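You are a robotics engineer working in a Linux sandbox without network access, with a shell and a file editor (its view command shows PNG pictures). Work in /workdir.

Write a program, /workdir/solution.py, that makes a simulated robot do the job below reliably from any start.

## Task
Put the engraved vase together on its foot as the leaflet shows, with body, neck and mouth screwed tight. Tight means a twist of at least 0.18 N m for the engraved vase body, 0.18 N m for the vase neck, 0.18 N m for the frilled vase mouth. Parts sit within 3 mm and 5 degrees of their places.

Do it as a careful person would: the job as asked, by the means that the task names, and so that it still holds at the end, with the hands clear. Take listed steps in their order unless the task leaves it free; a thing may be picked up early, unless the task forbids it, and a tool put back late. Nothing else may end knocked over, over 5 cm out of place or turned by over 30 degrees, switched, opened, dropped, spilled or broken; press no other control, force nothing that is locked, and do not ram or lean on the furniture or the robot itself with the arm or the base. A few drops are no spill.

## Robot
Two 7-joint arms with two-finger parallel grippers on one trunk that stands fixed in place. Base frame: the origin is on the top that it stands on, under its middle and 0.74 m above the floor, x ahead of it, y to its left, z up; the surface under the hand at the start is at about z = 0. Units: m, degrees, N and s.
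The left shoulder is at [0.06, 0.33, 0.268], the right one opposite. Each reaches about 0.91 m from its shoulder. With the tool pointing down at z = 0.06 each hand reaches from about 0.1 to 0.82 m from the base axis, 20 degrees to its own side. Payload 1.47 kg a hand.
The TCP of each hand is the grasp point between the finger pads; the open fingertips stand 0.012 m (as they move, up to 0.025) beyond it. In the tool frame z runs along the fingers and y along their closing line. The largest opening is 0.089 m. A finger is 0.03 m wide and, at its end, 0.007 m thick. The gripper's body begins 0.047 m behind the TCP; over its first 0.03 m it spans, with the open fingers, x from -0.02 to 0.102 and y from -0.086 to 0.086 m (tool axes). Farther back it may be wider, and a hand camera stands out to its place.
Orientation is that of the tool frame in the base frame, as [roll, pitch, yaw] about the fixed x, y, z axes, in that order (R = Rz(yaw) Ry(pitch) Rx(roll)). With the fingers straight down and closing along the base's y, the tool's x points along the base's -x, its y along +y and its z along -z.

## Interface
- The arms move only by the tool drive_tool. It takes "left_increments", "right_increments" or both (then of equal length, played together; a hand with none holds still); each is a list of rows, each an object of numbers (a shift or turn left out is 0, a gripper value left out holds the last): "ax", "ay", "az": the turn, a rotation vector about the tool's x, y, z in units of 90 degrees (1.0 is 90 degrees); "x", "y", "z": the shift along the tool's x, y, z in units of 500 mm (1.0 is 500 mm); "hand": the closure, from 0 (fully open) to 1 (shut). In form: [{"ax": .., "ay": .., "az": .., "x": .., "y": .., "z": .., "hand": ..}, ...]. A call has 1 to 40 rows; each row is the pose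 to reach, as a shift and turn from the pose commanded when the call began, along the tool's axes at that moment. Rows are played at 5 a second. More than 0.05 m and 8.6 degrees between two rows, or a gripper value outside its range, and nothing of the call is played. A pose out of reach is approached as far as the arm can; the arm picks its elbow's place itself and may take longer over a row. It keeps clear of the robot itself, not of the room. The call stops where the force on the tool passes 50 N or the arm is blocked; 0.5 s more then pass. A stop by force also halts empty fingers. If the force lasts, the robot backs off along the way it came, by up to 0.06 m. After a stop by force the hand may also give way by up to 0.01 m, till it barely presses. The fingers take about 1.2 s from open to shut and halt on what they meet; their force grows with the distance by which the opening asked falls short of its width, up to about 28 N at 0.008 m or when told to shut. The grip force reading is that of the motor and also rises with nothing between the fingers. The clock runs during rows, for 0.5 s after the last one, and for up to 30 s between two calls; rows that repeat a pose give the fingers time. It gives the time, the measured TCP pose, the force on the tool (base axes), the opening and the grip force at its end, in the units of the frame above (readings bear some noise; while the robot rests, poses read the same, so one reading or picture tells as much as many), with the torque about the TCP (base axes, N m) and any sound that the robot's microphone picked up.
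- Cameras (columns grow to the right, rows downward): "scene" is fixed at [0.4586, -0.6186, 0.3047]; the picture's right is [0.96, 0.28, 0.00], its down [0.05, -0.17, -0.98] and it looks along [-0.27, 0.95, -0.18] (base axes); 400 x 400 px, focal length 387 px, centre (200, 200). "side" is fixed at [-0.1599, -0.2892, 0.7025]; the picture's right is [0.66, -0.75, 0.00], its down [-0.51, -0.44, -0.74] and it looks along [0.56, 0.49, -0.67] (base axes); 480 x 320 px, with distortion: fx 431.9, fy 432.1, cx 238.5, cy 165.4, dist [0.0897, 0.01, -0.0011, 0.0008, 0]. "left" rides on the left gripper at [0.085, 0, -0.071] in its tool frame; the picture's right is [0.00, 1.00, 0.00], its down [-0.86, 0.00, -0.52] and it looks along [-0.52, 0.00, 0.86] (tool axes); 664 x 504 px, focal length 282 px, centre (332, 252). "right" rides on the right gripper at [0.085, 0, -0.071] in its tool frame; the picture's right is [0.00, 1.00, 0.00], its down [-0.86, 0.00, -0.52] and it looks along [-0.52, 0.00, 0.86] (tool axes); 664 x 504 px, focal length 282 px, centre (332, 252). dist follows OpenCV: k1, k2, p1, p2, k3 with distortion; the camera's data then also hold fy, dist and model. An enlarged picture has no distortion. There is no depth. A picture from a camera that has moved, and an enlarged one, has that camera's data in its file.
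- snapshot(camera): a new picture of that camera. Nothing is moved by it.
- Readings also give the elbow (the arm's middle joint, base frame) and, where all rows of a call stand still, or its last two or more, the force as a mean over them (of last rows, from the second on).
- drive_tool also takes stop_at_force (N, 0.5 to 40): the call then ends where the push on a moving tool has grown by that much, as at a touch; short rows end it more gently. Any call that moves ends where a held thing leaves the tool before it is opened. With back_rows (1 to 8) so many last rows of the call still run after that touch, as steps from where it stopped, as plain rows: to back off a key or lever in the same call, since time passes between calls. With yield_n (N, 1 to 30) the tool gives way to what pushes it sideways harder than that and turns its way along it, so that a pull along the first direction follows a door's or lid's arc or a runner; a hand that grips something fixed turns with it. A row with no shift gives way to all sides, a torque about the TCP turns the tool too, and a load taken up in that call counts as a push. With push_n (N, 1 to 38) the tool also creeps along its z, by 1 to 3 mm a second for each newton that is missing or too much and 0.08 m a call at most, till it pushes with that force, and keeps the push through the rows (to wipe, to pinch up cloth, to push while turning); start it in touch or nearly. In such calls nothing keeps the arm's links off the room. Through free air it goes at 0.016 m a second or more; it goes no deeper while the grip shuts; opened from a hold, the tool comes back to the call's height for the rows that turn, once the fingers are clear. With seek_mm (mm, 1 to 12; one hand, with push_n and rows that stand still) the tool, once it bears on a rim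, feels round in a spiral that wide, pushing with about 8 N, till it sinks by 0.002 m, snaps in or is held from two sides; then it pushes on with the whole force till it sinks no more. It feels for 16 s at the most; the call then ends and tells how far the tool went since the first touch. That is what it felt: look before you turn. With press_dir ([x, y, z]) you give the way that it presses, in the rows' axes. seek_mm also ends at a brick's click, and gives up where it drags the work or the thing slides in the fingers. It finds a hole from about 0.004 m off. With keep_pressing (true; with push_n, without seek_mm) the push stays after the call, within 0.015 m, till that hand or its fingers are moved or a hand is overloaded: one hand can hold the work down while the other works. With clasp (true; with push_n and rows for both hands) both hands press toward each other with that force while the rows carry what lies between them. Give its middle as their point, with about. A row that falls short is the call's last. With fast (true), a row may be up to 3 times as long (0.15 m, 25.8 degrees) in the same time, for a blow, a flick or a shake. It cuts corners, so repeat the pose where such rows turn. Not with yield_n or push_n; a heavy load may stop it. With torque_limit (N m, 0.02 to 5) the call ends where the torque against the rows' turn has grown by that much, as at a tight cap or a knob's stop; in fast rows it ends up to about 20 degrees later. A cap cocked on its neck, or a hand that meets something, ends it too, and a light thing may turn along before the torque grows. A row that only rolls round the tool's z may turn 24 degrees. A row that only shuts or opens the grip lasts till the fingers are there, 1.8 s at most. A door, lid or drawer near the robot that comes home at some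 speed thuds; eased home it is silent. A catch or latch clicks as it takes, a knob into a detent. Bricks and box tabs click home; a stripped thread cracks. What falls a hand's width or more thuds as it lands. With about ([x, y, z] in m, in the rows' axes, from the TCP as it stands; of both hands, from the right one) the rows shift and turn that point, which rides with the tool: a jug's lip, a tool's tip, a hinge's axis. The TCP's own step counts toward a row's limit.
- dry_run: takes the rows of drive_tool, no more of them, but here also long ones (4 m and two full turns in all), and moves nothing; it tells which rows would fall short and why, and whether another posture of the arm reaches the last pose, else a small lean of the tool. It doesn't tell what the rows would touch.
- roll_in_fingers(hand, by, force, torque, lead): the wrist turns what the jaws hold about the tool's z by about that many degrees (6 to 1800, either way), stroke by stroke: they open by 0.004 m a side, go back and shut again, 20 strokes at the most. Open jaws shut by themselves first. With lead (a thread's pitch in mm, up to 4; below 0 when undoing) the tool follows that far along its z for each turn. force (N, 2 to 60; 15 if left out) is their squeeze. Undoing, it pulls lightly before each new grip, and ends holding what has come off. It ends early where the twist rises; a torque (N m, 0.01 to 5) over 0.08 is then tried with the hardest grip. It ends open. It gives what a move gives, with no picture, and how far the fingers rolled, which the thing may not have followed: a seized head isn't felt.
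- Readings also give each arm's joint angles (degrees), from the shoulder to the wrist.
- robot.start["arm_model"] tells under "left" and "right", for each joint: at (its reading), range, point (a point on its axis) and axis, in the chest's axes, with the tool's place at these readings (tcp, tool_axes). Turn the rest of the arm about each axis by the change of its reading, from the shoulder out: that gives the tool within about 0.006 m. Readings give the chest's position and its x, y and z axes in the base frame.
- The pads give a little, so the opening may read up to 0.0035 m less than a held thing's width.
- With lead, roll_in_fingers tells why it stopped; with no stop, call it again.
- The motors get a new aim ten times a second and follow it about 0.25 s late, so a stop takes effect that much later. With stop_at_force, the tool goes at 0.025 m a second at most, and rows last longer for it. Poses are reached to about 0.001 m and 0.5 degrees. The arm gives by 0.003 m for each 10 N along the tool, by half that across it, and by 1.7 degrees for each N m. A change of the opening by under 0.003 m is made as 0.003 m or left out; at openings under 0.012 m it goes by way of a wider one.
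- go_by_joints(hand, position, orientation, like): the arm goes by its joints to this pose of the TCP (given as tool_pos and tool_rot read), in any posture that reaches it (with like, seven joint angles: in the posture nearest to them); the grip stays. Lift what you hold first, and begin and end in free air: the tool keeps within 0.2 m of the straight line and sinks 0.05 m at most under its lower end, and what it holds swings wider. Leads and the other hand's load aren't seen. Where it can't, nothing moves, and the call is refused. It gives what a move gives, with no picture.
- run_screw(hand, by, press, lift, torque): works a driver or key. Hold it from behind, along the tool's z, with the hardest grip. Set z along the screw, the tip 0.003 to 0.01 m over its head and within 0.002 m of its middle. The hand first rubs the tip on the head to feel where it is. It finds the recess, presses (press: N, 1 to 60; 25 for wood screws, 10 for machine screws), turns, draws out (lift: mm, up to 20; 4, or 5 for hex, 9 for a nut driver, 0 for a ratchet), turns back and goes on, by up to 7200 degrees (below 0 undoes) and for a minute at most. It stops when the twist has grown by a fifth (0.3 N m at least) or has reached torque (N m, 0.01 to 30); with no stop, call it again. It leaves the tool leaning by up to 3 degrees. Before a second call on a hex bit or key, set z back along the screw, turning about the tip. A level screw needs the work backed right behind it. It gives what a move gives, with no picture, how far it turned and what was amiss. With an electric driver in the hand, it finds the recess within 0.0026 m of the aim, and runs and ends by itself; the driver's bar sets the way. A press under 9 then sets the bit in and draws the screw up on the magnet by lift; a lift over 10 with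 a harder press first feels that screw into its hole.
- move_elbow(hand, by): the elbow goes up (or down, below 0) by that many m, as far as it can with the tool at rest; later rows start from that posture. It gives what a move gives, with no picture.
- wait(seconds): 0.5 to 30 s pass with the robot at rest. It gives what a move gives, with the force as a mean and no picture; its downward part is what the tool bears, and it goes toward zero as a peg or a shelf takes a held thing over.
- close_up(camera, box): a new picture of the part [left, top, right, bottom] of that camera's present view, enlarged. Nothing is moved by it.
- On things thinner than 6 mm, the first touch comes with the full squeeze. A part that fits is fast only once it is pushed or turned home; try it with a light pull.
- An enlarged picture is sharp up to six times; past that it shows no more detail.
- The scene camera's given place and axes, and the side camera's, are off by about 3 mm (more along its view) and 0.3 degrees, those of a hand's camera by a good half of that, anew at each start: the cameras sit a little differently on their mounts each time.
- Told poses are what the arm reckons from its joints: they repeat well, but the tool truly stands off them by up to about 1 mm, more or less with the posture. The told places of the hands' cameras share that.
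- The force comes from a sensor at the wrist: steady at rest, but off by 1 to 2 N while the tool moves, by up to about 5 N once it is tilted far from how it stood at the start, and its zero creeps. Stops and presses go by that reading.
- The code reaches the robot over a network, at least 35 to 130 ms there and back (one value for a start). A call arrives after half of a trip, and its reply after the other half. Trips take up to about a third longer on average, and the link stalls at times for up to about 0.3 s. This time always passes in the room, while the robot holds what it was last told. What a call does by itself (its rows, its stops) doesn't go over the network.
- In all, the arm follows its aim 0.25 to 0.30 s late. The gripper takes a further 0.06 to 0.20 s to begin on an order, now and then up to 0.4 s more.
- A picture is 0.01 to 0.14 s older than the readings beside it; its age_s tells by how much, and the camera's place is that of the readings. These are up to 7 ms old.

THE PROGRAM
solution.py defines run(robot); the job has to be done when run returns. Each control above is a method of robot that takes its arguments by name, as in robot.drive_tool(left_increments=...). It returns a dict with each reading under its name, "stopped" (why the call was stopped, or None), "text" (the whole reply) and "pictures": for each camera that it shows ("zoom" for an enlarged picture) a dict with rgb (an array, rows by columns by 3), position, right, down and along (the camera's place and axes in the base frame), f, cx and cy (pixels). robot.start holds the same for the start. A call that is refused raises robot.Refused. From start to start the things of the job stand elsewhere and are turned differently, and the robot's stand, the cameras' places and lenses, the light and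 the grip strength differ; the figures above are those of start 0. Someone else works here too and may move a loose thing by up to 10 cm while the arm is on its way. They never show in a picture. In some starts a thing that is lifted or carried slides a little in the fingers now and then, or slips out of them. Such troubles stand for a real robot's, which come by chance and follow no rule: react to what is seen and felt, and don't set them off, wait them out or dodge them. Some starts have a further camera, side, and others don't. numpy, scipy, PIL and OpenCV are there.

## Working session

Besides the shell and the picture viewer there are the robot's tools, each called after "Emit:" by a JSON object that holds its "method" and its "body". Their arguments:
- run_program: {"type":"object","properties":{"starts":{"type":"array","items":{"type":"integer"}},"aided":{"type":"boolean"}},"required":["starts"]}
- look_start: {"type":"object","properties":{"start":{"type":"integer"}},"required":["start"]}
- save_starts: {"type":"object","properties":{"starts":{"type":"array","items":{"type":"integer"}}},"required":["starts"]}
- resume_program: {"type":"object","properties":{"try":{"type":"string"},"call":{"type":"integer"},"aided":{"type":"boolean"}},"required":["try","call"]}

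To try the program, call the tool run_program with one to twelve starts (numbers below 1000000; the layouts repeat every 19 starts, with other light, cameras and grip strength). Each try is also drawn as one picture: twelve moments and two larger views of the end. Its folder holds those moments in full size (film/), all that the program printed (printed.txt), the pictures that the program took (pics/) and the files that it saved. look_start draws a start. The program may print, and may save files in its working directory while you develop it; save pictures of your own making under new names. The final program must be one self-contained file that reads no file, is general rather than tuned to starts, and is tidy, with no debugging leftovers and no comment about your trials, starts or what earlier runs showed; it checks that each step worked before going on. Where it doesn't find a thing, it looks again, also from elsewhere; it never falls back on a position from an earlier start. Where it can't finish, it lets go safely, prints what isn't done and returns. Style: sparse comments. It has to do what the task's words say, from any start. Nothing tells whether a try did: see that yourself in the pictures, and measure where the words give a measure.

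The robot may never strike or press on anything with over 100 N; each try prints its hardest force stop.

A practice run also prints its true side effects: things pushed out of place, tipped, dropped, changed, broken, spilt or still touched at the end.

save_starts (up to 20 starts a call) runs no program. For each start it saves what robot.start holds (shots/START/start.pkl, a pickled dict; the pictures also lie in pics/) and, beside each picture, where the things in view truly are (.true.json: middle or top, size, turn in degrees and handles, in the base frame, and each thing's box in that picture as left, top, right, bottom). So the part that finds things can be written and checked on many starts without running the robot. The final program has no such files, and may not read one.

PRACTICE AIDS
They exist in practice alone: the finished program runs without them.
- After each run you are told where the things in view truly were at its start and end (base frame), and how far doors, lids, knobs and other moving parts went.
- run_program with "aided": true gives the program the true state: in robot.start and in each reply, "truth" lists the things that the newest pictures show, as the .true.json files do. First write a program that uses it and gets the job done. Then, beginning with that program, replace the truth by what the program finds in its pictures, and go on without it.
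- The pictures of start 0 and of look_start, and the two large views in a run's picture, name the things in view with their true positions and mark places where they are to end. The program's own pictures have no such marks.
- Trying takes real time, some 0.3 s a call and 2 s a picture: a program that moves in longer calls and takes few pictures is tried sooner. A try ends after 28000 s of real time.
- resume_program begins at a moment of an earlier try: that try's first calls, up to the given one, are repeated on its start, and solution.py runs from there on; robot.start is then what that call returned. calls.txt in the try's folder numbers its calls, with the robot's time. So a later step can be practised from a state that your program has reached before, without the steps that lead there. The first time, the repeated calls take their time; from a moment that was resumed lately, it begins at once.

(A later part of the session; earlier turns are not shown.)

```bash
cd /workdir && cat src/e_view.py src/f_eye.py src/g_find.py
```

```text
# ---------------------------------------------------------------- pictures

class View:
    """A picture with its camera; for a hand's camera also the tool's pose and opening."""

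    def __init__(self, picture, tool=None, width=FULL, mount=np.zeros(6)):
        self.rgb = picture["rgb"]
        self.image = 255 * (self.rgb.astype(np.float32) / 255) ** 0.75
        self.size = np.array(self.rgb.shape[1::-1])
        self.f, self.centre = picture["f"], np.array([picture["cx"], picture["cy"]]) - 0.5
        axes = np.array([picture["right"], picture["down"], picture["along"]]).T
        self.told = np.array(picture["position"]), Rotation.from_matrix(axes).as_matrix()
        self.tool, self.width, self.own = tool, width, None
        self.remount(mount)

    def remount(self, mount):
        """Applies the measured shift and turn of the camera on its mount."""
        self.eye = self.told[0] + self.told[1] @ mount[:3]
        self.R = self.told[1] @ Rotation.from_rotvec(mount[3:]).as_matrix()

    def project(self, points):
        d = (points - self.eye) @ self.R
        return self.centre + self.f * d[..., :2] / np.maximum(d[..., 2:], 1e-3)

    def rays(self, pixels):
        d = (np.asarray(pixels, float) - self.centre) / self.f
        return unit(np.concatenate([d, np.ones_like(d[..., :1])], -1) @ self.R.T)

    def on_level(self, pixels, height):
        rays = self.rays(pixels)
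        return self.eye + rays * (height - self.eye[2]) / np.minimum(rays[..., 2:], -1e-3)

    def scale(self, point):
        """Pixels a metre at a point."""
        return self.f / max((point - self.eye) @ self.R[:, 2], 1e-3)

    def inside(self, pixels, border=2):
        return ((pixels >= border) & (pixels <= self.size - 1 - border)).all(-1)

    def sample(self, pixels):
        pixels = pixels.astype(np.float32)
        return cv2.remap(self.image, pixels[..., 0], pixels[..., 1], cv2.INTER_LINEAR, borderMode=cv2.BORDER_REPLICATE)

    def behind_hand(self, points, margin=0.0015):
        """Which points the camera's own gripper hides."""
        hidden = np.zeros(points.shape[:-1], bool)
        if self.tool is None:
            return hidden
        p, R = self.tool
        eye, ray = (self.eye - p) @ R, (points - self.eye) @ R + 1e-12
        half, tip = self.width / 2, fingertip(self.width)
        boxes = [((-0.03, -0.055, -0.2), (0.022, 0.055, -0.047))]
        for s in (-1, 1):
            boxes += [((-0.016, s * (half + 0.001), tip - 0.04), (0.016, s * (half + 0.008), tip)),
                      ((-0.009, s * (half + 0.001), tip - 0.055), (0.009, s * (half + 0.019), tip - 0.008)),
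                      ((-0.010, s * min(half, 0.008), -0.06), (0.010, s * (half + 0.045), tip - 0.052))]
        for a, b in boxes:
            near, far = (np.minimum(a, b) - margin - eye) / ray, (np.maximum(a, b) + margin - eye) / ray
            enter, leave = np.minimum(near, far).max(-1), np.maximum(near, far).min(-1)
            hidden |= (enter < leave) & (enter < 1) & (leave > 0)
        return hidden

    def gripper_mask(self, pixels):
        """Which pixels show the camera's own gripper."""
        grid = np.stack(np.meshgrid(*(np.arange(0, n + 4, 4) for n in self.size)), -1)
        if self.own is None:
            self.own = self.behind_hand(self.eye + self.rays(grid), 0.004)
        u, v = np.moveaxis(np.round(np.clip(pixels, 0, self.size - 1) / 4).astype(int), -1, 0)
        return self.own[v, u]


class Trace:
    """A part's edges as a view should show them at a pose, and where the picture has them."""

    def __init__(self, view, part, pose, screens=(), spacing=2.5):
        self.view, self.scale = view, view.scale(pose.at(part.height / 2))
        points, tangents, outline = part.edges(pose, view.eye, max(0.0008, spacing / self.scale))
        pixels = view.project(points)
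        keep = view.inside(pixels, 4) & ~view.behind_hand(points) & (points[:, 2] > -0.003)
        open_to_eye = ~part.hides(pose, points, view.eye)
        keep &= open_to_eye
        for other, its_pose in screens:
            keep[keep] = ~other.hides(its_pose, points[keep], view.eye)
        self.share = keep.sum() / max(open_to_eye.sum(), 1)
        if keep.any():
            self.scale = view.scale(points[keep].mean(0))
        self.points, self.pixels, self.outline = points[keep], pixels[keep], outline[keep]
        self.along = unit(view.project(self.points + 1e-4 * tangents[keep]) - self.pixels)
        self.normals = self.along[:, ::-1] * [1, -1]
        self.pose = pose

    def strengths(self, reach):
        """Sharp contrast across each edge point, for offsets of -reach to reach pixels."""
        offsets = np.arange(-reach - 4, reach + 4.5, 0.5)
        across = self.pixels[:, None] + offsets[:, None] * self.normals[:, None]
        spread = (-2, -1, 0, 1, 2) if self.scale > 2500 else (-1, 0, 1)
        colours = np.mean([self.view.sample(across + k * self.along[:, None]) for k in spread], 0)
        slope = np.linalg.norm(ndimage.gaussian_filter1d(colours, 1.6, axis=1, order=1), axis=-1) * 2
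        flank = np.minimum(slope[:, :-16], slope[:, 16:])
        return offsets[8:-8], np.maximum(slope[:, 8:-8] - 0.7 * flank, 0), slope[:, 8:-8]

    def snap(self, reach):
        """Finds the picture's edge next to each point, within reach (m)."""
        reach = int(np.clip(np.ceil(reach * self.scale), 2, 60))
        offsets, sharp, slope = self.strengths(reach)
        peak = np.zeros_like(sharp, bool)
        peak[:, 1:-1] = (slope[:, 1:-1] >= slope[:, :-2]) & (slope[:, 1:-1] > slope[:, 2:])
        merit = peak * sharp / (sharp + 8) * np.exp(-(offsets / reach) ** 2)
        rows, best = np.arange(len(merit)), np.clip(merit.argmax(1), 1, len(offsets) - 2)
        a, b, c = (slope[rows, best + k] for k in (-1, 0, 1))
        self.offsets = offsets[best] + 0.25 * np.clip((a - c) / np.minimum(a - 2 * b + c, -1e-6), -1, 1)
        contrast = sharp[rows, best] * peak[rows, best]
        self.weights = contrast ** 2 / (contrast ** 2 + 16)
        self.noise = np.hypot(0.35, 0.00008 * self.scale)
        return self

    def misses(self, pose):
        """How far the edges would lie from the picture's at another pose, in units of their noise."""
        points = pose.p + (self.points - self.pose.p) @ align(self.pose.axis, pose.axis).T
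        return (((self.view.project(points) - self.pixels) * self.normals).sum(1) - self.offsets) / self.noise

    def support(self):
        """The share of the edges that the picture bears out."""
        if len(self.points) < 8:
            return 0.0
        self.snap(0.001)
        agree = self.weights * np.exp(-(self.offsets / (2.5 * self.noise)) ** 2)
        return float(np.average(agree, weights=np.where(self.outline, 1.0, 0.4)))


def nudged(pose, change):
    return Pose(pose.p + change[:3], pose.axis + frame(pose.axis)[:, :2] @ change[3:5])


def descend(residuals, steps, rounds=3):
    """Gauss-Newton from zero. residuals(x) gives edge misses, their weights and prior terms."""
    x = np.zeros(len(steps))
    for _ in range(rounds):
        misses, weights, prior = residuals(x)
        spread = max(1.5, 2 * np.median(np.abs(misses[weights > 0.3]))) if (weights > 0.3).any() else 1.5
        w = np.r_[np.sqrt(weights / (1 + (misses / spread) ** 2) ** 2 / 8), np.ones(len(prior))]
        now = np.r_[misses, prior]
        J = np.column_stack([np.concatenate(residuals(x + d)[::2]) - now for d in np.diag(steps)]) * w[:, None]
        x -= steps * np.linalg.solve(J.T @ J + 1e-6 * np.eye(len(x)), J.T @ (w * now))
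    return x


class Sweep:
    """A view's edges by direction, at a scale (pixels a metre at a point), for sliding parts over."""

    def __init__(self, view, point, scale, reach):
        self.view, self.shrink = view, min(1.0, scale / view.scale(point))
        self.n = n = int(np.ceil(reach * view.scale(point) * self.shrink))
        small = cv2.resize(view.image, None, fx=self.shrink, fy=self.shrink, interpolation=cv2.INTER_AREA)
        small = cv2.GaussianBlur(small, (0, 0), 0.7)
        gx, gy = (cv2.Sobel(small, cv2.CV_32F, *d) / 8 for d in ((1, 0), (0, 1)))
        whole = (gx * gx + gy * gy).sum(2)
        maps = []
        for a, b, _ in map(heading, np.arange(16) * 11.25):
            across = ((a * gx + b * gy) ** 2).sum(2)
            edge = (np.maximum(5 * across - 4 * whole, 0) / (whole + 30)).astype(np.float32)
            maps.append(np.pad(edge - 0.6 * cv2.GaussianBlur(edge, (0, 0), 3), n + 1))
        self.windows = np.lib.stride_tricks.sliding_window_view(np.array(maps), (2 * n + 1,) * 2, (1, 2))

    def slide(self, part, pose, screens=()):
        """The pose, shifted across the line of sight or along the table, whose edges lie best on the picture's."""
        trace = Trace(self.view, part, pose, screens, 2.0 / self.shrink)
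        if len(trace.points) < 8:
            return pose, 0.0
        view, centre = self.view, trace.points.mean(0)
        u, v = (np.round((trace.pixels + 0.5) * self.shrink - 0.5).astype(int) + 1).T
        way = np.round(np.degrees(np.arctan2(*trace.normals.T[::-1])) / 11.25).astype(int) % 16
        weights = np.where(trace.outline, 1.0, 0.5)
        total = np.tensordot(weights / weights.sum(), self.windows[way, v, u], 1)
        shift = (np.array(np.unravel_index(total.argmax(), total.shape)[::-1]) - self.n) / self.shrink
        ray = view.rays(view.project(centre) + shift)
        normal = UP if ray[2] < -0.5 else ray
        moved = view.eye + ray * ((centre - view.eye) @ normal) / (ray @ normal)
        return Pose(pose.p + moved - centre, pose.axis), float(total.max())


def fit(views, part, pose, prior, reach=0.002, screens=()):
    """Lays a part's edges on the pictures. Gives its pose and the share of edges borne out."""
    for share in (1.0, 0.7, 0.5, 0.3, 0.2, 0.2):
        traces = [t for t in (Trace(v, part, pose, screens) for v in views) if len(t.points) >= 8]
        if not traces:
            return pose, 0.0
        weights = np.concatenate([t.snap(max(0.0005, reach * share)).weights for t in traces])

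        def residuals(x):
            moved = nudged(pose, x)
            return np.concatenate([t.misses(moved) for t in traces]), weights, prior(moved)

        pose = nudged(pose, descend(residuals, np.array([1e-4] * 3 + [2e-3] * 2)))
    return pose, float(np.mean([Trace(v, part, pose, screens).support() for v in views]))


def near(pose, shift, tilt):
    """A prior that keeps a fit near a pose: shift in m for each axis, tilt in degrees."""
    return lambda new: np.r_[(new.p - pose.p) / shift, (new.axis - pose.axis) / np.radians(tilt)]


def resting(part, tilt, pose):
    """A prior that keeps a part on the table at its tilt of rest."""
    def prior(new):
        lean = angle(new.axis, UP) - tilt
        return np.r_[(new.p - pose.p)[:2] / 0.006, (new.p[2] - part.rest_height(tilt)) / 0.0007, lean / 0.3,
                     (new.axis - pose.axis) / (0.1 if 10 < tilt < 170 else 0.004)]
    return prior


class Eye:
    """A hand's camera."""

    def __init__(self, arm):
        self.arm = arm
        view = View(arm.cell.robot.start["pictures"][arm.name])
        self.f, self.centre, self.size = view.f, view.centre, view.size
        self.offset, self.axes = arm.R.T @ (view.eye - arm.p), arm.R.T @ view.R
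        self.mount = np.zeros(6)
        self.calibrated = False

    def view(self, picture):
        view = View(picture, None, self.arm.width, self.mount)
        R = view.told[1] @ self.axes.T
        view.tool = view.told[0] - R @ self.offset, R
        return view

    def whole(self):
        return self.view(self.arm.cell.call("snapshot", camera=self.arm.name)["pictures"][self.arm.name])

    def close(self, points, margin):
        """An enlarged picture of the points and of margin (m) around them."""
        d = ((np.atleast_2d(points) - self.arm.p) @ self.arm.R - self.offset) @ self.axes - self.mount[:3]
        depth = np.maximum(d[:, 2:], 0.03)
        pixels, extra = self.centre + self.f * d[:, :2] / depth, self.f * margin / depth
        low, high = (pixels - extra).min(0), (pixels + extra).max(0)
        half = self.size / 2 * np.clip(((high - low) / self.size).max(), 1 / 6, 0.98)
        middle = np.clip((low + high) / 2, half, self.size - half)
        box = [int(round(v)) for v in (*(middle - half), *(middle + half))]
        return self.view(self.arm.cell.call("close_up", camera=self.arm.name, box=box)["pictures"]["zoom"])

    def at(self, part, pose, margin=0.008):
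        return self.close(part.rims(pose), margin)

    def calibrate(self, rounds, part, pose):
        """Finds the camera's true seat from rounds of pictures of a standing part; within a round only the wrist turned."""
        views = [view for group in rounds for view in group]
        owner = [i for i, group in enumerate(rounds) for _ in group]
        rough = [Sweep(view, pose.p, 1800, 0.008).slide(part, pose)[0] for view in views]
        seen = [fit([view], part, guess, near(guess, 0.003, 0.2)) for view, guess in zip(views, rough)]
        if min(score for _, score in seen) < 0.35:
            return False
        traces = [Trace(view, part, found).snap(0.0005) for view, (found, _) in zip(views, seen)]
        weights = np.concatenate([trace.weights for trace in traces])

        def residuals(x):
            places = pose.p * [1, 1, 0] + x[6:].reshape(-1, 3)
            for view in views:
                view.remount(x[:6])
            misses = [trace.misses(Pose(places[i])) for trace, i in zip(traces, owner)]
            prior = np.r_[x[:3] / 0.002, x[3:6] / 0.003, places[:, 2] / 0.0005, np.diff(places, axis=0).ravel() / 0.0003]
            return np.concatenate(misses), weights, prior

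        x = descend(residuals, np.r_[[1e-4] * 3, [5e-4] * 3, [1e-4] * 3 * len(rounds)], 8)
        misses = residuals(x)[0]
        self.calibrated = bool(np.median(np.abs(misses[weights > 0.5])) < 2 and length(x[:3]) < 0.008)
        print("calib", self.arm.name, x[:3] * 1000, np.degrees(x[3:6]), x[6:] * 1000, np.median(np.abs(misses[weights > 0.5])), [round(s, 2) for _, s in seen])
        if self.calibrated:
            self.mount = x[:6]
        return self.calibrated


# ---------------------------------------------------------------- finding things

def find_leaflet(views):
    """The leaflet's front edge, where the table turns bright along a line of the leaflet's width."""
    best = 0.0, None
    xs, ys = np.arange(0.38, 0.68, 0.002), np.arange(-0.6, 0.9, 0.005)
    span = int(2 * LEAFLET_HALF / 0.005)
    for yaw in np.arange(-20, 20.1, 1.0):
        back, across = heading(yaw), heading(yaw + 90)
        points = xs[:, None, None] * back + ys[:, None] * across
        total, count = np.zeros((2, len(xs), len(ys)))
        for view in views:
            pixels = [view.project(points + d * back) for d in (-0.012, -0.003, 0.003)]
            far, table, paper = (view.sample(p).mean(-1) + 5 for p in pixels)
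            seen = view.inside(pixels[0]) & view.inside(pixels[2]) & ~view.gripper_mask(pixels[2])
            total += seen * (np.clip((paper - np.maximum(table, far)) / table, 0, 0.12) - 0.05)
            count += seen
        score = ndimage.uniform_filter1d(total / np.maximum(count, 1), span, axis=1, mode="constant") / 0.07
        i, j = np.unravel_index(score.argmax(), score.shape)
        if score[i, j] > best[0]:
            best = score[i, j], (points[i, j] - 0.003 * back, back, LEAFLET_HALF + 0.012)
    return best


def free_table(view, cell):
    """Mask of the pixels that show the table's working area."""
    pixels = np.stack(np.meshgrid(*(np.arange(1.5, n, 4) for n in view.size)), -1)
    rays, spots = view.rays(pixels), view.on_level(pixels, 0)
    free = ((spots[..., :2] > AREA[0]) & (spots[..., :2] < AREA[1])).all(-1) & ~view.gripper_mask(pixels)
    for height in np.arange(0, 0.28, 0.02):
        free &= cell.room.leaflet_distance(view.on_level(pixels, height)) > 0.01
    balls = [(np.array(a) + t * (np.array(b) - a), r) for a, b, r in Room.STAND for t in np.linspace(0, 1, 12)]
    for arm in cell.arms.values():
        centres, radii = arm.chain.balls(arm.q, arm.tool_balls())
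        balls += [ball for ball in zip(centres[0], radii) if length(ball[0] - view.eye) > 0.25]
        balls += [(arm.base + z * UP, 0.056) for z in np.arange(0.02, 0.26, 0.02)]
        free &= np.linalg.norm(spots - arm.base, axis=-1) > 0.07
    for centre, radius in balls:
        free &= rays @ unit(centre - view.eye) < np.sqrt(max(0, 1 - (radius / length(centre - view.eye)) ** 2))
    return cv2.resize(free.astype(np.uint8), tuple(view.size), interpolation=cv2.INTER_NEAREST) > 0


def blobs(view, free):
    """The outlines, as pixels, of the patches of sharp edges on the free table."""
    smooth = cv2.GaussianBlur(view.image, (0, 0), 0.8)
    slope = np.sqrt(sum((cv2.Sobel(smooth, cv2.CV_32F, *d) ** 2).sum(2) for d in ((1, 0), (0, 1)))) / 8
    edges = (slope > max(6.0, 4 * np.median(slope[free]))) & free
    patches = cv2.morphologyEx(edges.astype(np.uint8), cv2.MORPH_CLOSE, np.ones((5, 5), np.uint8))
    found = []
    for contour in cv2.findContours(patches, cv2.RETR_EXTERNAL, cv2.CHAIN_APPROX_SIMPLE)[0]:
        hull = cv2.convexHull(contour)[:, 0]
        sides = cv2.minAreaRect(view.on_level(hull, 0.01)[:, :2].astype(np.float32))[1]
        if min(sides) > 0.022 and max(sides) < 0.3:
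            found.append(hull.astype(float))
    return found


def brassy(view, part, pose):
    """The share of a part's picture that is of a warmer colour than its surroundings."""
    hull = silhouette(view, part, pose).astype(np.int32)
    inside = cv2.fillConvexPoly(np.zeros(view.rgb.shape[:2], np.uint8), hull, 1) > 0
    smooth = cv2.blur(view.image, (5, 5))
    warmth = (smooth[..., 0] - smooth[..., 2]) / (smooth[..., 0] + smooth[..., 2] + 60)
    return float(np.mean(warmth[inside] > np.median(warmth[~inside]) + 0.12)) if inside.any() and not inside.all() else 0.0


def settle(view, part, tilt, pose, reach, screens=()):
    """Fits a resting part to a close picture, from a pose that is within reach (m) of the true one."""
    centre, yaw = pose.at(part.height / 2), bearing(pose.axis)
    sweep = Sweep(view, centre, 1800, reach)
    swings = np.linspace(-1, 1, 9) * np.degrees(0.012 / part.height) if 10 < tilt < 170 else [0]
    pose = max((sweep.slide(part, part.at_rest(centre, tilt, yaw + swing), screens) for swing in swings),
               key=lambda found: found[1])[0]
    return fit([view], part, pose, resting(part, tilt, pose), 0.0015, screens)


def recognise(view, outline, parts):
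    """How each of the parts would lie within an outline on the table: (score, part, pose)."""
    (x, y), size, _ = cv2.minAreaRect(outline[:, :2].astype(np.float32))
    spot = np.array([x, y, 0.01])
    sweep = Sweep(view, spot, 1000, max(0.012, max(size) / 2 - 0.008))
    found = []
    for part in parts:
        for tilt in RESTS[part]:
            lying = 10 < tilt < 170
            if max(size) < 0.75 * max(2 * part.radius, lying * part.height):
                continue
            yaws = range(0, 360, 3 if part is BODY else 10) if lying else [0]
            tries = sorted((sweep.slide(part, part.at_rest(spot, tilt, yaw)) for yaw in yaws), key=lambda t: -t[1])
            for pose in [tries[0][0]] + [pose for pose, _ in tries if pose.axis @ tries[0][0].axis < 0.7][:1]:
                pose, score = settle(view, part, tilt, sweep.slide(part, pose)[0], 0.005)
                score *= min(1, Trace(view, part, pose).share / 0.7) * (0.75 if tilt > 170 else 1)
                if part not in (BODY, NECK) and (brassy(view, part, pose) > 0.06) == (part in (SHOULDER, MOUTH)):
                    score *= 0.5
                found.append((score, part, pose))
    return found


def silhouette(view, part, pose):
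    return cv2.convexHull(view.project(part.rims(pose)).astype(np.float32))


def share_within(inner, outer):
    return cv2.intersectConvexConvex(inner, outer)[0] / max(cv2.contourArea(inner), 1.0)


def scan(arm, wanted):
    """Looks at the table from where the hand is, and gives the poses of those wanted parts that it sees."""
    room, view = arm.cell.room, arm.eye.whole()
    found, guesses = {}, []
    for outline in blobs(view, free_table(view, arm.cell)):
        hull = outline.astype(np.float32)
        there = [(part, silhouette(view, part, pose)) for part, pose in room.poses.items()]
        there = [(part, shape) for part, shape in there if share_within(shape, hull) > 0.3]
        fixed = [part for part, _ in there if part not in wanted]
        if fixed and sum(share_within(hull, shape) for part, shape in there if part in fixed) > 0.45:
            continue
        if len(there) == 1 and share_within(there[0][1], hull) > 0.85 and share_within(hull, there[0][1]) > 0.5:
            found[there[0][0]] = room.poses[there[0][0]]
            continue
        guesses.append(view.on_level(outline, 0.01))
    missing = [part for part in wanted if part not in found]
    guesses = [guess for outline in guesses if missing
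               for guess in recognise(arm.eye.close(outline, 0.012), outline, missing)]
    for score, part, pose in sorted(guesses, key=lambda guess: -guess[0]):
        taken = [*found.items(), *((other, at) for other, at in room.poses.items() if other not in wanted)]
        core = part.balls(pose)[:, :3]
        if score > 0.36 and part not in found and all(other.distance(core, at).min() > 0.0 for other, at in taken):
            found[part] = part.at_rest(pose.at(part.height / 2), part.rest_tilt(pose), bearing(pose.axis))
    return {part: pose for part, pose in found.items() if part in wanted}


VIEWPOINTS = [("left", (0.34, 0.10, 0.44), 180, -8), ("left", (0.34, 0.38, 0.44), 180, -8),
              ("right", (0.34, -0.15, 0.44), 180, -8), ("left", (0.36, 0.16, 0.36), 180, 12),
              ("left", (0.30, 0.52, 0.36), -120, 10), ("left", (0.36, 0.25, 0.40), -90, -10),
              ("right", (0.36, -0.10, 0.40), 90, -10), ("right", (0.36, -0.10, 0.36), 150, 12)]


def survey(cell, wanted, needed):
    """Finds the wanted parts anew, from one viewpoint after another until the needed ones are seen."""
    found = {}
    for name, p, yaw, tilt in VIEWPOINTS:
        try:
            arm = cell.use(name)
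            arm.reach([(np.array(p), downward(yaw, tilt), 0)])
        except Trouble:
            continue
        found.update(scan(arm, [part for part in wanted if part not in found]))
        cell.room.poses.update(found)
        if all(part in found for part in needed):
            return
    raise Trouble("not found: " + ", ".join(part.name for part in needed if part not in found))
```

```bash
cd /workdir && cat src/h_hand.py src/i_build.py dev/help.py dev/mech.py dev/e6.py dev/util.py build.sh; python3 tr.py | head -60
```

```text
# ---------------------------------------------------------------- taking and putting down

HOVER = 0.07


class Grip:
    """A way to hold a part: its pose in the tool frame, and its width between the pads."""

    def __init__(self, part, pose, width, cost=0.0):
        self.part, self.pose, self.width, self.cost = part, pose, width, cost
        self.opening = min(FULL, max(width + 0.022, 2 * part.radius + 0.012))

    @classmethod
    def from_above(cls, part):
        height, width = TOP_GRIP[part]
        return cls(part, Pose((0, 0, height + fingertip(width)), -UP), width)

    @classmethod
    def slanted(cls, part, pose, lean, side):
        """The surest hold, at a lean to the part's axis, that keeps the fingers off the table now and upright."""
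        axis = np.array([side * np.sin(np.radians(lean)), 0, -np.cos(np.radians(lean))])
        heights, deepest = HOLDS[part]
        best = None
        for height in heights:
            width = 2 * part.radius_at(height)
            stands = [(height, np.radians(-lean))]
            if pose.axis[2] < 0.9:
                stands.append((pose.at(height)[2], np.radians(angle(pose.axis, UP) - lean)))
            for aside in np.linspace(-0.01, 0.01, 11):
                depth = min(deepest, *((z - 0.002 - 0.015 * abs(np.sin(t)) + aside * np.sin(t)) / np.cos(t) for z, t in stands))
                merit = min(depth, 0.015 - abs(aside)) - 0.01 * abs(aside)
                grip = cls(part, Pose((side * aside, 0, fingertip(width) - depth) - height * axis, axis), width)
                palm = np.array([ball for ball in hand_balls(width) if ball[2] < -0.035])
                if (best is None or merit > best[0]) and (part.distance(palm[:, :3], grip.pose) - palm[:, 3]).min() > 0.005:
                    best = merit, grip
        if best is None or best[0] < 0.001:
            return None
        best[1].cost = 0.01 * lean + 150 * max(0, min(deepest, 0.006) - best[0])
        return best[1]

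    def tool(self, pose, roll):
        """The tool's pose for the part's, rolled about the part's axis."""
        R = frame(pose.axis, UP if pose.axis[2] < 0.9 else heading(0)) @ turn(UP, roll)
        R = R @ frame(self.pose.axis, -UP if self.pose.axis[2] > -0.999 else heading(0)).T
        return pose.p - R @ self.pose.p, R


def takes(arm, pose, grips):
    """The ways to take a resting part with the grips: (cost, (grip, roll), posture), best first."""
    ways = []
    for grip in grips:
        rolls = range(-180, 180, 20) if pose.axis[2] > 0.9 else range(-30, 31, 15) if grip.part is BODY else [0]
        targets = [(*grip.tool(pose, roll), grip.cost + (pose.axis[2] < 0.9) * abs(roll) / 40) for roll in rolls]
        ways += [(cost, (grip, rolls[i]), q)
                 for cost, i, q in arm.plan(targets, HOVER, hand_balls(grip.opening), [grip.part])]
    return sorted(ways, key=lambda way: way[0])


def look_at(arm, part):
    """The pose of a part on the table, from a close picture."""
    room = arm.cell.room
    pose = room.poses[part]
    tilt = part.rest_tilt(pose)
    view = arm.eye.at(part, pose, 0.012)
    screens = [(other, at) for other, at in room.poses.items() if other is not part and length(at.p - pose.p) < 0.2]
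    pose, score = settle(view, part, tilt, pose, 0.012, screens)
    note("look", part, pose, score, view)
    if score < 0.3:
        raise Trouble(f"the {part.name} is not where it was")
    return part.at_rest(pose.at(part.height / 2), tilt, bearing(pose.axis))


def look_in_hand(arm, reach=0.004):
    """Measures how the held part sits in the fingers."""
    part = arm.held
    view = arm.eye.at(part, arm.in_hand.out_of(arm.p, arm.R))
    guess = arm.in_hand.out_of(*view.tool)
    pose, score = fit([view], part, guess, near(guess, 0.003, 4), reach)
    note("in hand", part, pose.into(*view.tool), score, view, pose)
    if score < 0.25:
        raise Trouble(f"the {part.name} does not sit in the fingers as it should")
    arm.in_hand = pose.into(*view.tool)


def push(arm, goal, force, step=0.001):
    """Goes straight to goal unless something holds against that with about this force. Tells whether it did."""
    way, before = unit(goal - arm.p), np.array(arm.read("force"))
    for _ in range(6):
        arm.line(goal, step=step, stop_at_force=force)
        if (before - arm.read("force")) @ way > 0.5 * force:
            return True
        if not arm.cell.state["stopped"]:
            break
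    return False


def pick(arm, part, ways):
    room = arm.cell.room
    arm.jaws(ways[0][1][0].opening)
    grip, roll = arm.take_up(ways)
    arm.jaws(grip.opening)
    for _ in range(3):
        before, room.poses[part] = room.poses[part], look_at(arm, part)
        p, R = grip.tool(room.poses[part], roll)
        if length(room.poses[part].p - before.p) < 0.002:
            break
        arm.line(p - HOVER * R[:, 2], R)
    arm.line(p - 0.035 * R[:, 2], R)
    if push(arm, p, 5, 0.004) and length(arm.p - p) > 0.003:
        arm.line(p - HOVER * R[:, 2])
        raise Trouble(f"the fingers met something on their way to the {part.name}")
    show(arm, "at")
    arm.jaws(grip.width - 0.012)
    show(arm, f"shut {arm.read('gripper_force')}")
    if not -0.006 < arm.width - grip.width < 0.008:
        arm.jaws(grip.opening)
        arm.line(p - HOVER * R[:, 2])
        raise Trouble(f"the fingers missed the {part.name}")
    arm.held, arm.in_hand, arm.held_width = part, room.poses.pop(part).into(arm.p, arm.R), arm.width
    arm.line(arm.p + 0.02 * UP)
    arm.line(arm.p - 0.04 * arm.R[:, 2])
    show(arm, "up")
    look_in_hand(arm)
    return grip


def upright_at(arm, spot, R):
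    """The tool pose nearest to R in which the held part stands upright on a spot."""
    R = align(R @ arm.in_hand.axis, UP) @ R
    return spot - R @ arm.in_hand.p, R


def put_down(arm, spots, opening):
    """Stands the held part on one of the spots (place, cost) of the table."""
    part = arm.held
    targets = [(*upright_at(arm, spot + 0.03 * UP, turn(UP, yaw) @ arm.R), cost) for spot, cost in spots for yaw in range(0, 360, 20)]
    spot = spots[arm.reach(targets, back=0.0) // 18][0]
    look_in_hand(arm)
    p, R = upright_at(arm, spot, arm.R)
    arm.line(p + 0.005 * UP, R)
    push(arm, p - 0.003 * UP, 3, 0.0006)
    show(arm, f"set {p}")
    arm.cell.room.poses[part], arm.held = Pose(spot), None
    arm.jaws(opening)
    arm.line(arm.p - HOVER * arm.R[:, 2])


# ---------------------------------------------------------------- putting together

def find_vase(arm, vase):
    """Measures from above where the vase stands."""
    room = arm.cell.room
    pose = room.poses[vase]
    rims = vase.rims(pose)
    view = arm.eye.close(rims[rims[:, 2] > vase.height - 0.06], 0.01)
    screens = [(arm.held, arm.in_hand.out_of(*view.tool))] if arm.held else []
    guess = Sweep(view, pose.at(vase.height - 0.02), 1800, 0.012).slide(vase, pose, screens)[0]
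    pose, score = fit([view], vase, guess, near(guess, np.array([0.005, 0.005, 0.0007]), 0.15), 0.0015, screens)
    note("vase", vase, pose, score, view)
    if score < 0.3:
        raise Trouble("the vase is not where it was")
    room.poses[vase] = vase.at_rest(pose.at(vase.height))
    return room.poses[vase]


def bring_over(arm, vase):
    """Brings the held part upright to just over the stud."""
    part, room = arm.held, arm.cell.room
    ways = arm.plan([(*upright_at(arm, room.poses[vase].at(TIP[part] + 0.055), downward(yaw)), 0) for yaw in range(0, 360, 30)])
    arm.take_up(ways)
    if part in PITCH:
        arm.roll(-arm.spin_left(-1))
    look_in_hand(arm)
    p, R = upright_at(arm, find_vase(arm, vase).at(TIP[part] + 0.003), arm.R)
    arm.line(p, R)
    arm.line(p, R)
    show(arm, "over")


def underside(arm):
    return arm.in_hand.out_of(arm.p, arm.R).p[2]


def let_go(arm, vase, grip):
    room, part = arm.cell.room, arm.held
    room.poses[BUILT[part]], arm.held = room.poses.pop(vase), None
    arm.jaws(grip.opening)
    arm.line(arm.p + (BUILT[part].height + 0.045 - arm.p[2]) * UP)
def show(arm, tag):
    s = arm.cell.state
    stop = (s['stopped'] or '')[:70]
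    print(f"{tag}: t={s['time']} p={np.round(arm.p*1000,1)} rot={arm.read('tool_rot')} j7={arm.read('joint angles')[6]} F={arm.read('force')} T={arm.read('wrist_torque')} w={arm.width} {stop}")
    extra = [l for l in s['text'].split('\n') if l and not l.startswith(('left_', 'right_', 'chest', 'time', 'left joints', 'right joints', 'stopped in row'))]
    if extra: print('   ', extra)
_n = [0]
def note(tag, part, pose, score, view=None, world=None):
    _n[0] += 1
    print(f"[{_n[0]}] {tag} {part.name} {np.round(pose.p*1000,1)} {np.round(pose.axis,3)} {score:.2f}")
    if view is not None: cv2.imwrite(f"n{_n[0]:03d}.jpg", overlay(view, [(part, world or pose)])[:, :, ::-1])
def roll(arm, deg, **kw):
    return arm.drive(arm.rows((0, 0, 0), (0, 0, deg), swing=20), **kw)
def moving(cell):
    return [(t['name'][-6:], t['centre'], t['yaw'], t['tilt']) for t in cell.state.get('truth', []) if t['name'] in BYNAME]
def calib(arm, part):
    pose = arm.cell.room.poses[part]
    arm.reach([(pose.at(0.16), downward(y), 0) for y in range(0, 360, 30)]); rounds = []
    roll(arm, arm.read('joint angles')[6])
    for z, turns in ((0.16, (-110, 110, 110)), (0.06, (0, -110, -110))):
        arm.line(pose.at(z)); rounds.append([])
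        for t in turns:
            if t: roll(arm, t)
            rounds[-1].append(arm.eye.at(part, pose, 0.012))
    arm.eye.calibrate(rounds, part, pose)
def over(arm, part):
    room = arm.cell.room; foot = room.poses[FOOT]; c = CARRIER[part]
    arm.reach([(*upright_at(arm, foot.at(TIP[part] + 0.055), downward(y)), 0) for y in range(0, 360, 30)])
    look_in_hand(arm)
    views = []
    for k in (0, 90):
        if k: roll(arm, k)
        v = arm.eye.at(c, room.poses[c]); scr = [(o, q) for o, q in room.poses.items() if o is not c and length(q.p[:2] - foot.p[:2]) < 0.01]
        scr.append((part, arm.in_hand.out_of(*v.tool)))
        g = Sweep(v, room.poses[c].p, 1800, 0.006).slide(c, room.poses[c], scr)[0]
        top, sc = fit([v], c, g, near(g, np.array([0.005, 0.005, 0.0007]), 0.2), screens=scr); note('stud', c, top, sc, v); views.append(top.p)
    xy = np.mean(views, 0)[:2]
    for o in list(room.poses):
        if o is not FOOT and length(room.poses[o].p[:2] - foot.p[:2]) < 0.01: room.poses[o].p[:2] = xy
    foot.p[:2] = xy
    if part in PITCH: roll(arm, arm.read('joint angles')[6] - 140)
    p, R = upright_at(arm, foot.at(TIP[part] + 0.003), arm.R)
    arm.line(p, R); arm.line(p, R); show(arm, 'near')
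    return p
def slip_on(arm, part):
    room = arm.cell.room
    g = pick(arm, part, takes(arm, room.poses[part], [Grip.from_above(part)]))
    p = over(arm, part)
    print(push(arm, p - (TIP[part] + 0.005 - SEAT[part]) * UP, 4), (p[2] - TIP[part] - 0.003 + SEAT[part]) * 1000); show(arm, 'seated')
    arm.held = None; arm.jaws(g.opening); room.poses[part] = Pose(room.poses[FOOT].at(SEAT[part]))
    arm.line(arm.p + (TIP[part] - SEAT[part] + 0.05) * UP)
def stand(arm, part, leans, spot):
    pose = arm.cell.room.poses[part]
    grips = [g for g in (Grip.slanted(part, pose, l, s) for l in leans for s in (1, -1)) if g]
    ways = takes(arm, pose, grips); print([(round(c, 2), np.round(w[0].pose.axis, 2), w[1]) for c, w, q in ways[:4]], np.degrees(ways[0][2]))
    g = pick(arm, part, ways)
    put_down(arm, [(np.array(spot), 0)], g.opening)

def dump(cell, name='state.pkl'):
    pickle.dump(dict(poses={p.name: (q.p, q.axis) for p, q in cell.room.poses.items()}, leaflet=cell.room.leaflet,
        arms={h: (a.eye.__dict__ | {'arm': None}, a.held and a.held.name, a.in_hand and (a.in_hand.p, a.in_hand.axis), a.held_width) for h, a in cell.arms.items()}), open(name, 'wb'))
def restore(robot, path):
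    d = pickle.load(open(path, 'rb'))
    if 'left' not in robot.start['pictures']: robot.start['pictures'] = pickle.load(open('/workdir/shots/1/start.pkl', 'rb'))['pictures']
    cell = Cell(robot); cell.room.leaflet = d['leaflet']; cell.room.poses = {BYNAME[n]: Pose(*v) for n, v in d['poses'].items()}
    for h, (e, held, ih, w) in d['arms'].items():
        a = cell.arms[h]; a.eye.__dict__.update(e | {'arm': a}); a.held = held and BYNAME[held]; a.in_hand = ih and Pose(*ih); a.held_width = w
    return cell
def attempt(arm, part, fn):
    for i in range(4):
        try: return fn()
        except Trouble as t:
            print('TROUBLE', t); show(arm, 'then'); print(arm.read('gripper_force'))
            arm.held = None; arm.jaws(FULL); arm.line(arm.p + 0.1 * UP); survey(arm.cell, PARTS[PARTS.index(part):], [part])
def fetch(arm, part, leans, spot):
    room = arm.cell.room
    if room.poses[part].axis[2] < 0.9: stand(arm, part, leans, spot)
    g = pick(arm, part, takes(arm, room.poses[part], [Grip.from_above(part)]))
    p = over(arm, part)
    print(push(arm, p - 0.012 * UP, 4, 0.0007), (p[2] - 0.003) * 1000); show(arm, 'on stud')
def tr(cell, n=3):
    cell.call('snapshot', camera='scene'); print('   ', [(m[0], m[1][2], m[2], m[3]) for m in moving(cell) if length(np.array(m[1][:2]) - cell.room.poses[FOOT].p[:2]) < 0.02])
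def slip2(arm, part):
    vase = BUILT[PARTS[PARTS.index(part) - 1]]
    g = pick(arm, part, takes(arm, arm.cell.room.poses[part], [Grip.from_above(part)]))
    bring_over(arm, vase)
    print(push(arm, arm.p - (underside(arm) - SEAT[part] + 0.003) * UP, 4), 'rel seat', (underside(arm) - SEAT[part]) * 1000); show(arm, 'seated')
    let_go(arm, vase, g)
def fetch2(arm, part):
    room = arm.cell.room; vase = BUILT[PARTS[PARTS.index(part) - 1]]
    if room.poses[part].axis[2] < 0.9: stand(arm, part, (50, 55, 60), (0.27, 0.03, 0))
    g = pick(arm, part, takes(arm, room.poses[part], [Grip.from_above(part)]))
    bring_over(arm, vase)
    print(push(arm, arm.p - (underside(arm) - SEAT[part]) * UP, 4, 0.0007), 'rel seat', (underside(arm) - SEAT[part]) * 1000); show(arm, 'on stud')
    return g
def tr(cell):
    cell.call('snapshot', camera='scene'); print('   ', [(m[0], m[1][2], m[2], m[3]) for m in moving(cell) if length(np.array(m[1][:2]) - cell.arms['left'].p[:2]) < 0.02])
def run(robot):
    cell = restore(robot, '/workdir/runs/013_start1/state.pkl'); arm = cell.arms['left']; arm.held = None; room = cell.room
    del room.poses[FOOT], room.poses[WIDE]; room.poses[BUILT[BODY]] = Pose((0.392, 0.118, 0))
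    arm.jaws(0.08); arm.line(arm.p + 0.1 * UP)
    attempt(arm, SHOULDER, lambda: slip2(arm, SHOULDER))
    attempt(arm, REEDED, lambda: slip2(arm, REEDED))
    g = attempt(arm, NECK, lambda: fetch2(arm, NECK))
    dump(cell); tr(cell)
    about = [*arm.in_hand.p[:2], 0]; arm.held = None
    for i in range(7):
        r = arm.roll(arm.spin_left(1), push_n=6, torque_limit=0.12, about=about); show(arm, 'turn'); tr(cell)
        if r['stopped']: break
        arm.jaws(g.width + 0.012); arm.roll(-arm.spin_left(-1), about=about); arm.jaws(0)


import pickle
np.set_printoptions(precision=4, suppress=True, linewidth=160)
BYNAME = {p.name: p for p in PARTS}
def true_pose(t):
    part = BYNAME[t['name']]
    tl = np.radians(t['tilt'])
    axis = np.cos(tl) * UP + np.sin(tl) * heading(t['yaw']) * (-1 if part is BODY else 1)
    return Pose(np.array(t['centre']) - axis * part.height / 2, axis)
def load_truth(cell, truth):
    for t in truth:
        if t['name'] in BYNAME:
            cell.room.poses[BYNAME[t['name']]] = true_pose(t)
        elif t['name'] == 'leaflet':
            back = heading(t['yaw'] + 90)
            cell.room.leaflet = (np.array(t['centre']) * [1, 1, 0] - 0.0965 * back, back, 0.21)
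def proj(pic, P):
    d = np.asarray(P) - pic['position']; z = d @ pic['along']
    return np.stack([pic['cx'] + pic['f'] * (d @ pic['right']) / z, pic['cy'] + pic['f'] * (d @ pic['down']) / z], -1)
def dzoom(cell, cam, pic, P, size):
    H, W = pic['rgb'].shape[:2]
    u, v = proj(pic, P); half = max(H / 12, size * pic['f'] / ((P - pic['position']) @ pic['along'])); hw = half * W / H
    u = np.clip(u, hw, W - hw); v = np.clip(v, half, H - half)
    return cell.call('close_up', camera=cam, box=[int(u - hw), int(v - half), int(u + hw), int(v + half)])['pictures']['zoom']
def overlay(view, items, size=None):
    im = (255 * (view.rgb / 255.) ** 0.75).astype('u1').copy()
    for part, pose, *scr in items:
        t = Trace(view, part, pose, scr[0] if scr else ())
        for (u, v), o in zip(t.pixels, t.outline):
            cv2.circle(im, (int(u * 16), int(v * 16)), 12 if t.scale > 2500 else 4, (0, 255, 255) if o else (255, 0, 255), -1, cv2.LINE_AA, 4)
    return im if size is None else cv2.resize(im, size, interpolation=cv2.INTER_AREA)
def sheet(ims, cols, name):
    ims = list(ims)
    while len(ims) % cols: ims.append(np.zeros_like(ims[0]))
    cv2.imwrite(name, np.vstack([np.hstack(ims[i:i + cols]) for i in range(0, len(ims), cols)])[:, :, ::-1])
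def label(im, text):
    cv2.putText(im, text, (2, 12), 0, 0.42, (255, 255, 0), 1); return im
#!/bin/bash
# usage: build.sh [dev tail files]
cd /workdir; cat src/*.py "$@" > solution.py; python3 -c "import ast;ast.parse(open('solution.py').read())"
== 0 [0.3344, 0.2029, 0.3463] [0.3854, -0.0711, 0.2984] [0.0, 0.0002, 0.2681] ['scene', 'right', 'left', 'side'] [ 0.4586 -0.6186  0.3047]
  engraved vase body     [0.416, 0.21, 0.025] [0.058, 0.058, 0.156] 34.0 85 {}
  frilled vase mouth     [0.375, 0.458, 0.02] [0.058, 0.058, 0.04] 12.0 0 {}
  leaflet                [0.657, 0.269, 0.133] [0.42, 0.193, 0.265] -95.0 0 {}
  reeded bead ring       [0.276, 0.194, 0.005] [0.04, 0.04, 0.009] 73.0 0 {}
  small bead ring        [0.306, 0.016, 0.006] [0.033, 0.033, 0.011] 123.0 0 {}
  vase foot              [0.256, -0.067, 0.019] [0.058, 0.058, 0.038] 98.0 0 {}
  vase neck              [0.448, 0.091, 0.013] [0.035, 0.035, 0.049] -27.0 100 {}
  vase shoulder          [0.296, 0.34, 0.013] [0.058, 0.058, 0.025] 130.0 0 {}
  wide bead ring         [0.121, 0.248, 0.006] [0.046, 0.046, 0.011] 90.0 0 {}
== 1 [0.4613, 0.1804, 0.2431] [0.3456, -0.1836, 0.342] [0.0001, -0.0001, 0.2679] ['scene', 'right', 'left', 'side'] [0.3307 0.8627 0.3357]
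  engraved vase body     [0.233, 0.097, 0.025] [0.058, 0.058, 0.156] 88.0 85 {}
  frilled vase mouth     [0.475, 0.205, 0.02] [0.058, 0.058, 0.04] -3.0 0 {}
  leaflet                [0.668, 0.04, 0.133] [0.42, 0.193, 0.265] -94.0 0 {}
  reeded bead ring       [0.378, 0.271, 0.005] [0.04, 0.04, 0.009] -56.0 0 {}
  small bead ring        [0.346, -0.161, 0.006] [0.033, 0.033, 0.011] 25.0 0 {}
  vase foot              [0.387, 0.12, 0.019] [0.058, 0.058, 0.038] 14.0 0 {}
  vase neck              [0.201, -0.187, 0.013] [0.035, 0.035, 0.049] 106.0 100 {}
  vase shoulder          [0.478, -0.108, 0.013] [0.058, 0.058, 0.025] -35.0 0 {}
  wide bead ring         [0.37, -0.066, 0.006] [0.046, 0.046, 0.011] -151.0 0 {}
== 2 [0.3693, 0.1312, 0.3186] [0.4525, -0.3034, 0.249] [-0.0001, -0.0, 0.268] ['scene', 'right', 'left', 'side'] [0.6118 0.7441 0.455 ]
  engraved vase body     [0.341, 0.142, 0.025] [0.058, 0.058, 0.156] -58.0 85 {}
  frilled vase mouth     [0.391, 0.305, 0.02] [0.058, 0.058, 0.04] 85.0 0 {}
  leaflet                [0.637, 0.104, 0.133] [0.42, 0.193, 0.265] -89.0 0 {}
  reeded bead ring       [0.219, 0.099, 0.005] [0.04, 0.04, 0.009] 10.0 0 {}
  rouge can              [0.695, -0.4, 0.021] [0.087, 0.087, 0.042] -110.0 0 {}
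  small bead ring        [0.121, -0.072, 0.006] [0.033, 0.033, 0.011] 22.0 0 {}
  vase foot              [0.248, -0.04, 0.019] [0.058, 0.058, 0.038] 177.0 0 {}
  vase neck              [0.454, -0.12, 0.013] [0.035, 0.035, 0.049] -88.0 100 {}
  vase shoulder          [0.462, 0.041, 0.013] [0.058, 0.058, 0.025] -66.0 0 {}
  wide bead ring         [0.451, 0.203, 0.006] [0.046, 0.046, 0.011] -161.0 0 {}
== 3 [0.4326, 0.4135, 0.2472] [0.4626, 0.019, 0.3413] [0.0, -0.0001, 0.2679] ['scene', 'right', 'left', 'side'] [-0.0989  0.9634  0.3493]
  engraved vase body     [0.219, 0.461, 0.025] [0.058, 0.058, 0.156] 51.0 85 {}
  frilled vase mouth     [0.403, 0.423, 0.02] [0.058, 0.058, 0.04] -175.0 0 {}
  leaflet                [0.604, 0.274, 0.133] [0.42, 0.193, 0.265] -88.0 0 {}
  polished show vase     [0.655, 0.76, 0.201] [0.098, 0.098, 0.401] -90.0 0 {}
  reeded bead ring       [0.404, 0.279, 0.005] [0.04, 0.04, 0.009] -127.0 0 {}
  small bead ring        [0.232, 0.111, 0.006] [0.033, 0.033, 0.011] 19.0 0 {}
  vase foot              [0.409, 0.109, 0.019] [0.058, 0.058, 0.038] -137.0 0 {}
  vase neck              [0.36, -0.015, 0.013] [0.035, 0.035, 0.049] -9.0 100 {}
  vase shoulder          [0.248, 0.319, 0.013] [0.058, 0.058, 0.025] -127.0 0 {}
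  wide bead ring         [0.315, 0.236, 0.006] [0.046, 0.046, 0.011] -95.0 0 {}
== 4 [0.3526, 0.1709, 0.3301] [0.372, -0.1237, 0.3321] [-0.0, -0.0, 0.2679] ['scene', 'right', 'left', 'side'] [0.0783 0.9619 0.4935]
  engraved vase body     [0.342, 0.312, 0.025] [0.058, 0.058, 0.156] 151.0 85 {}
  frilled vase mouth     [0.291, 0.458, 0.02] [0.058, 0.058, 0.04] -44.0 0 {}
  leaflet                [0.667, 0.238, 0.133] [0.42, 0.193, 0.265] -94.0 0 {}
  reeded bead ring       [0.293, -0.063, 0.005] [0.04, 0.04, 0.009] -68.0 0 {}
  small bead ring        [0.257, -0.2, 0.006] [0.033, 0.033, 0.011] -127.0 0 {}
  vase foot              [0.406, 0.163, 0.019] [0.058, 0.058, 0.038] 0.0 0 {}
  vase neck              [0.139, 0.058, 0.013] [0.035, 0.035, 0.049] -154.0 100 {}
  vase shoulder          [0.461, -0.074, 0.013] [0.058, 0.058, 0.025] -170.0 0 {}
  wide bead ring         [0.322, 0.102, 0.006] [0.046, 0.046, 0.011] 58.0 0 {}
== 5 [0.3485, 0.1786, 0.339] [0.3709, -0.1252, 0.3332] [-0.0, 0.0001, 0.2679] ['scene', 'right', 'left', 'side'] [0.0267 0.9147 0.4311]
  engraved vase body     [0.307, 0.31, 0.025] [0.058, 0.058, 0.156] -173.0 85 {}
  frilled vase mouth     [0.44, 0.44, 0.02] [0.058, 0.058, 0.04] 149.0 0 {}
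  leaflet                [0.639, 0.053, 0.133] [0.42, 0.193, 0.265] -90.0 0 {}
  reeded bead ring       [0.338, 0.15, 0.005] [0.04, 0.04, 0.009] -29.0 0 {}
  small bead ring        [0.389, 0.224, 0.006] [0.033, 0.033, 0.011] 73.0 0 {}
  vase foot              [0.225, 0.126, 0.019] [0.058, 0.058, 0.038] 45.0 0 {}
  vase neck              [0.308, -0.167, 0.013] [0.035, 0.035, 0.049] -33.0 100 {}Traceback (most recent call last):
  File "/workdir/tr.py", line 9, in <module>
    t=T[n]; print('  %-22s'%n,t['centre'],t['size'],t['yaw'],t['tilt'],{k:v for k,v in t.items() if k not in('name','centre','size','yaw','tilt','box','foot_top_z')})
            ~~~~~^^^^^^^^^^^^^^^^^^^^^^^^^^^^^^^^^^^^^^^^^^^^^^^^^^^^^^^^^^^^^^^^^^^^^^^^^^^^^^^^^^^^^^^^^^^^^^^^^^^^^^^^^^^^^^^^^^^^^^^^^^^^^^^^^^^^^^^^^^^^^^^^^^^^^
BrokenPipeError: [Errno 32] Broken pipe
```

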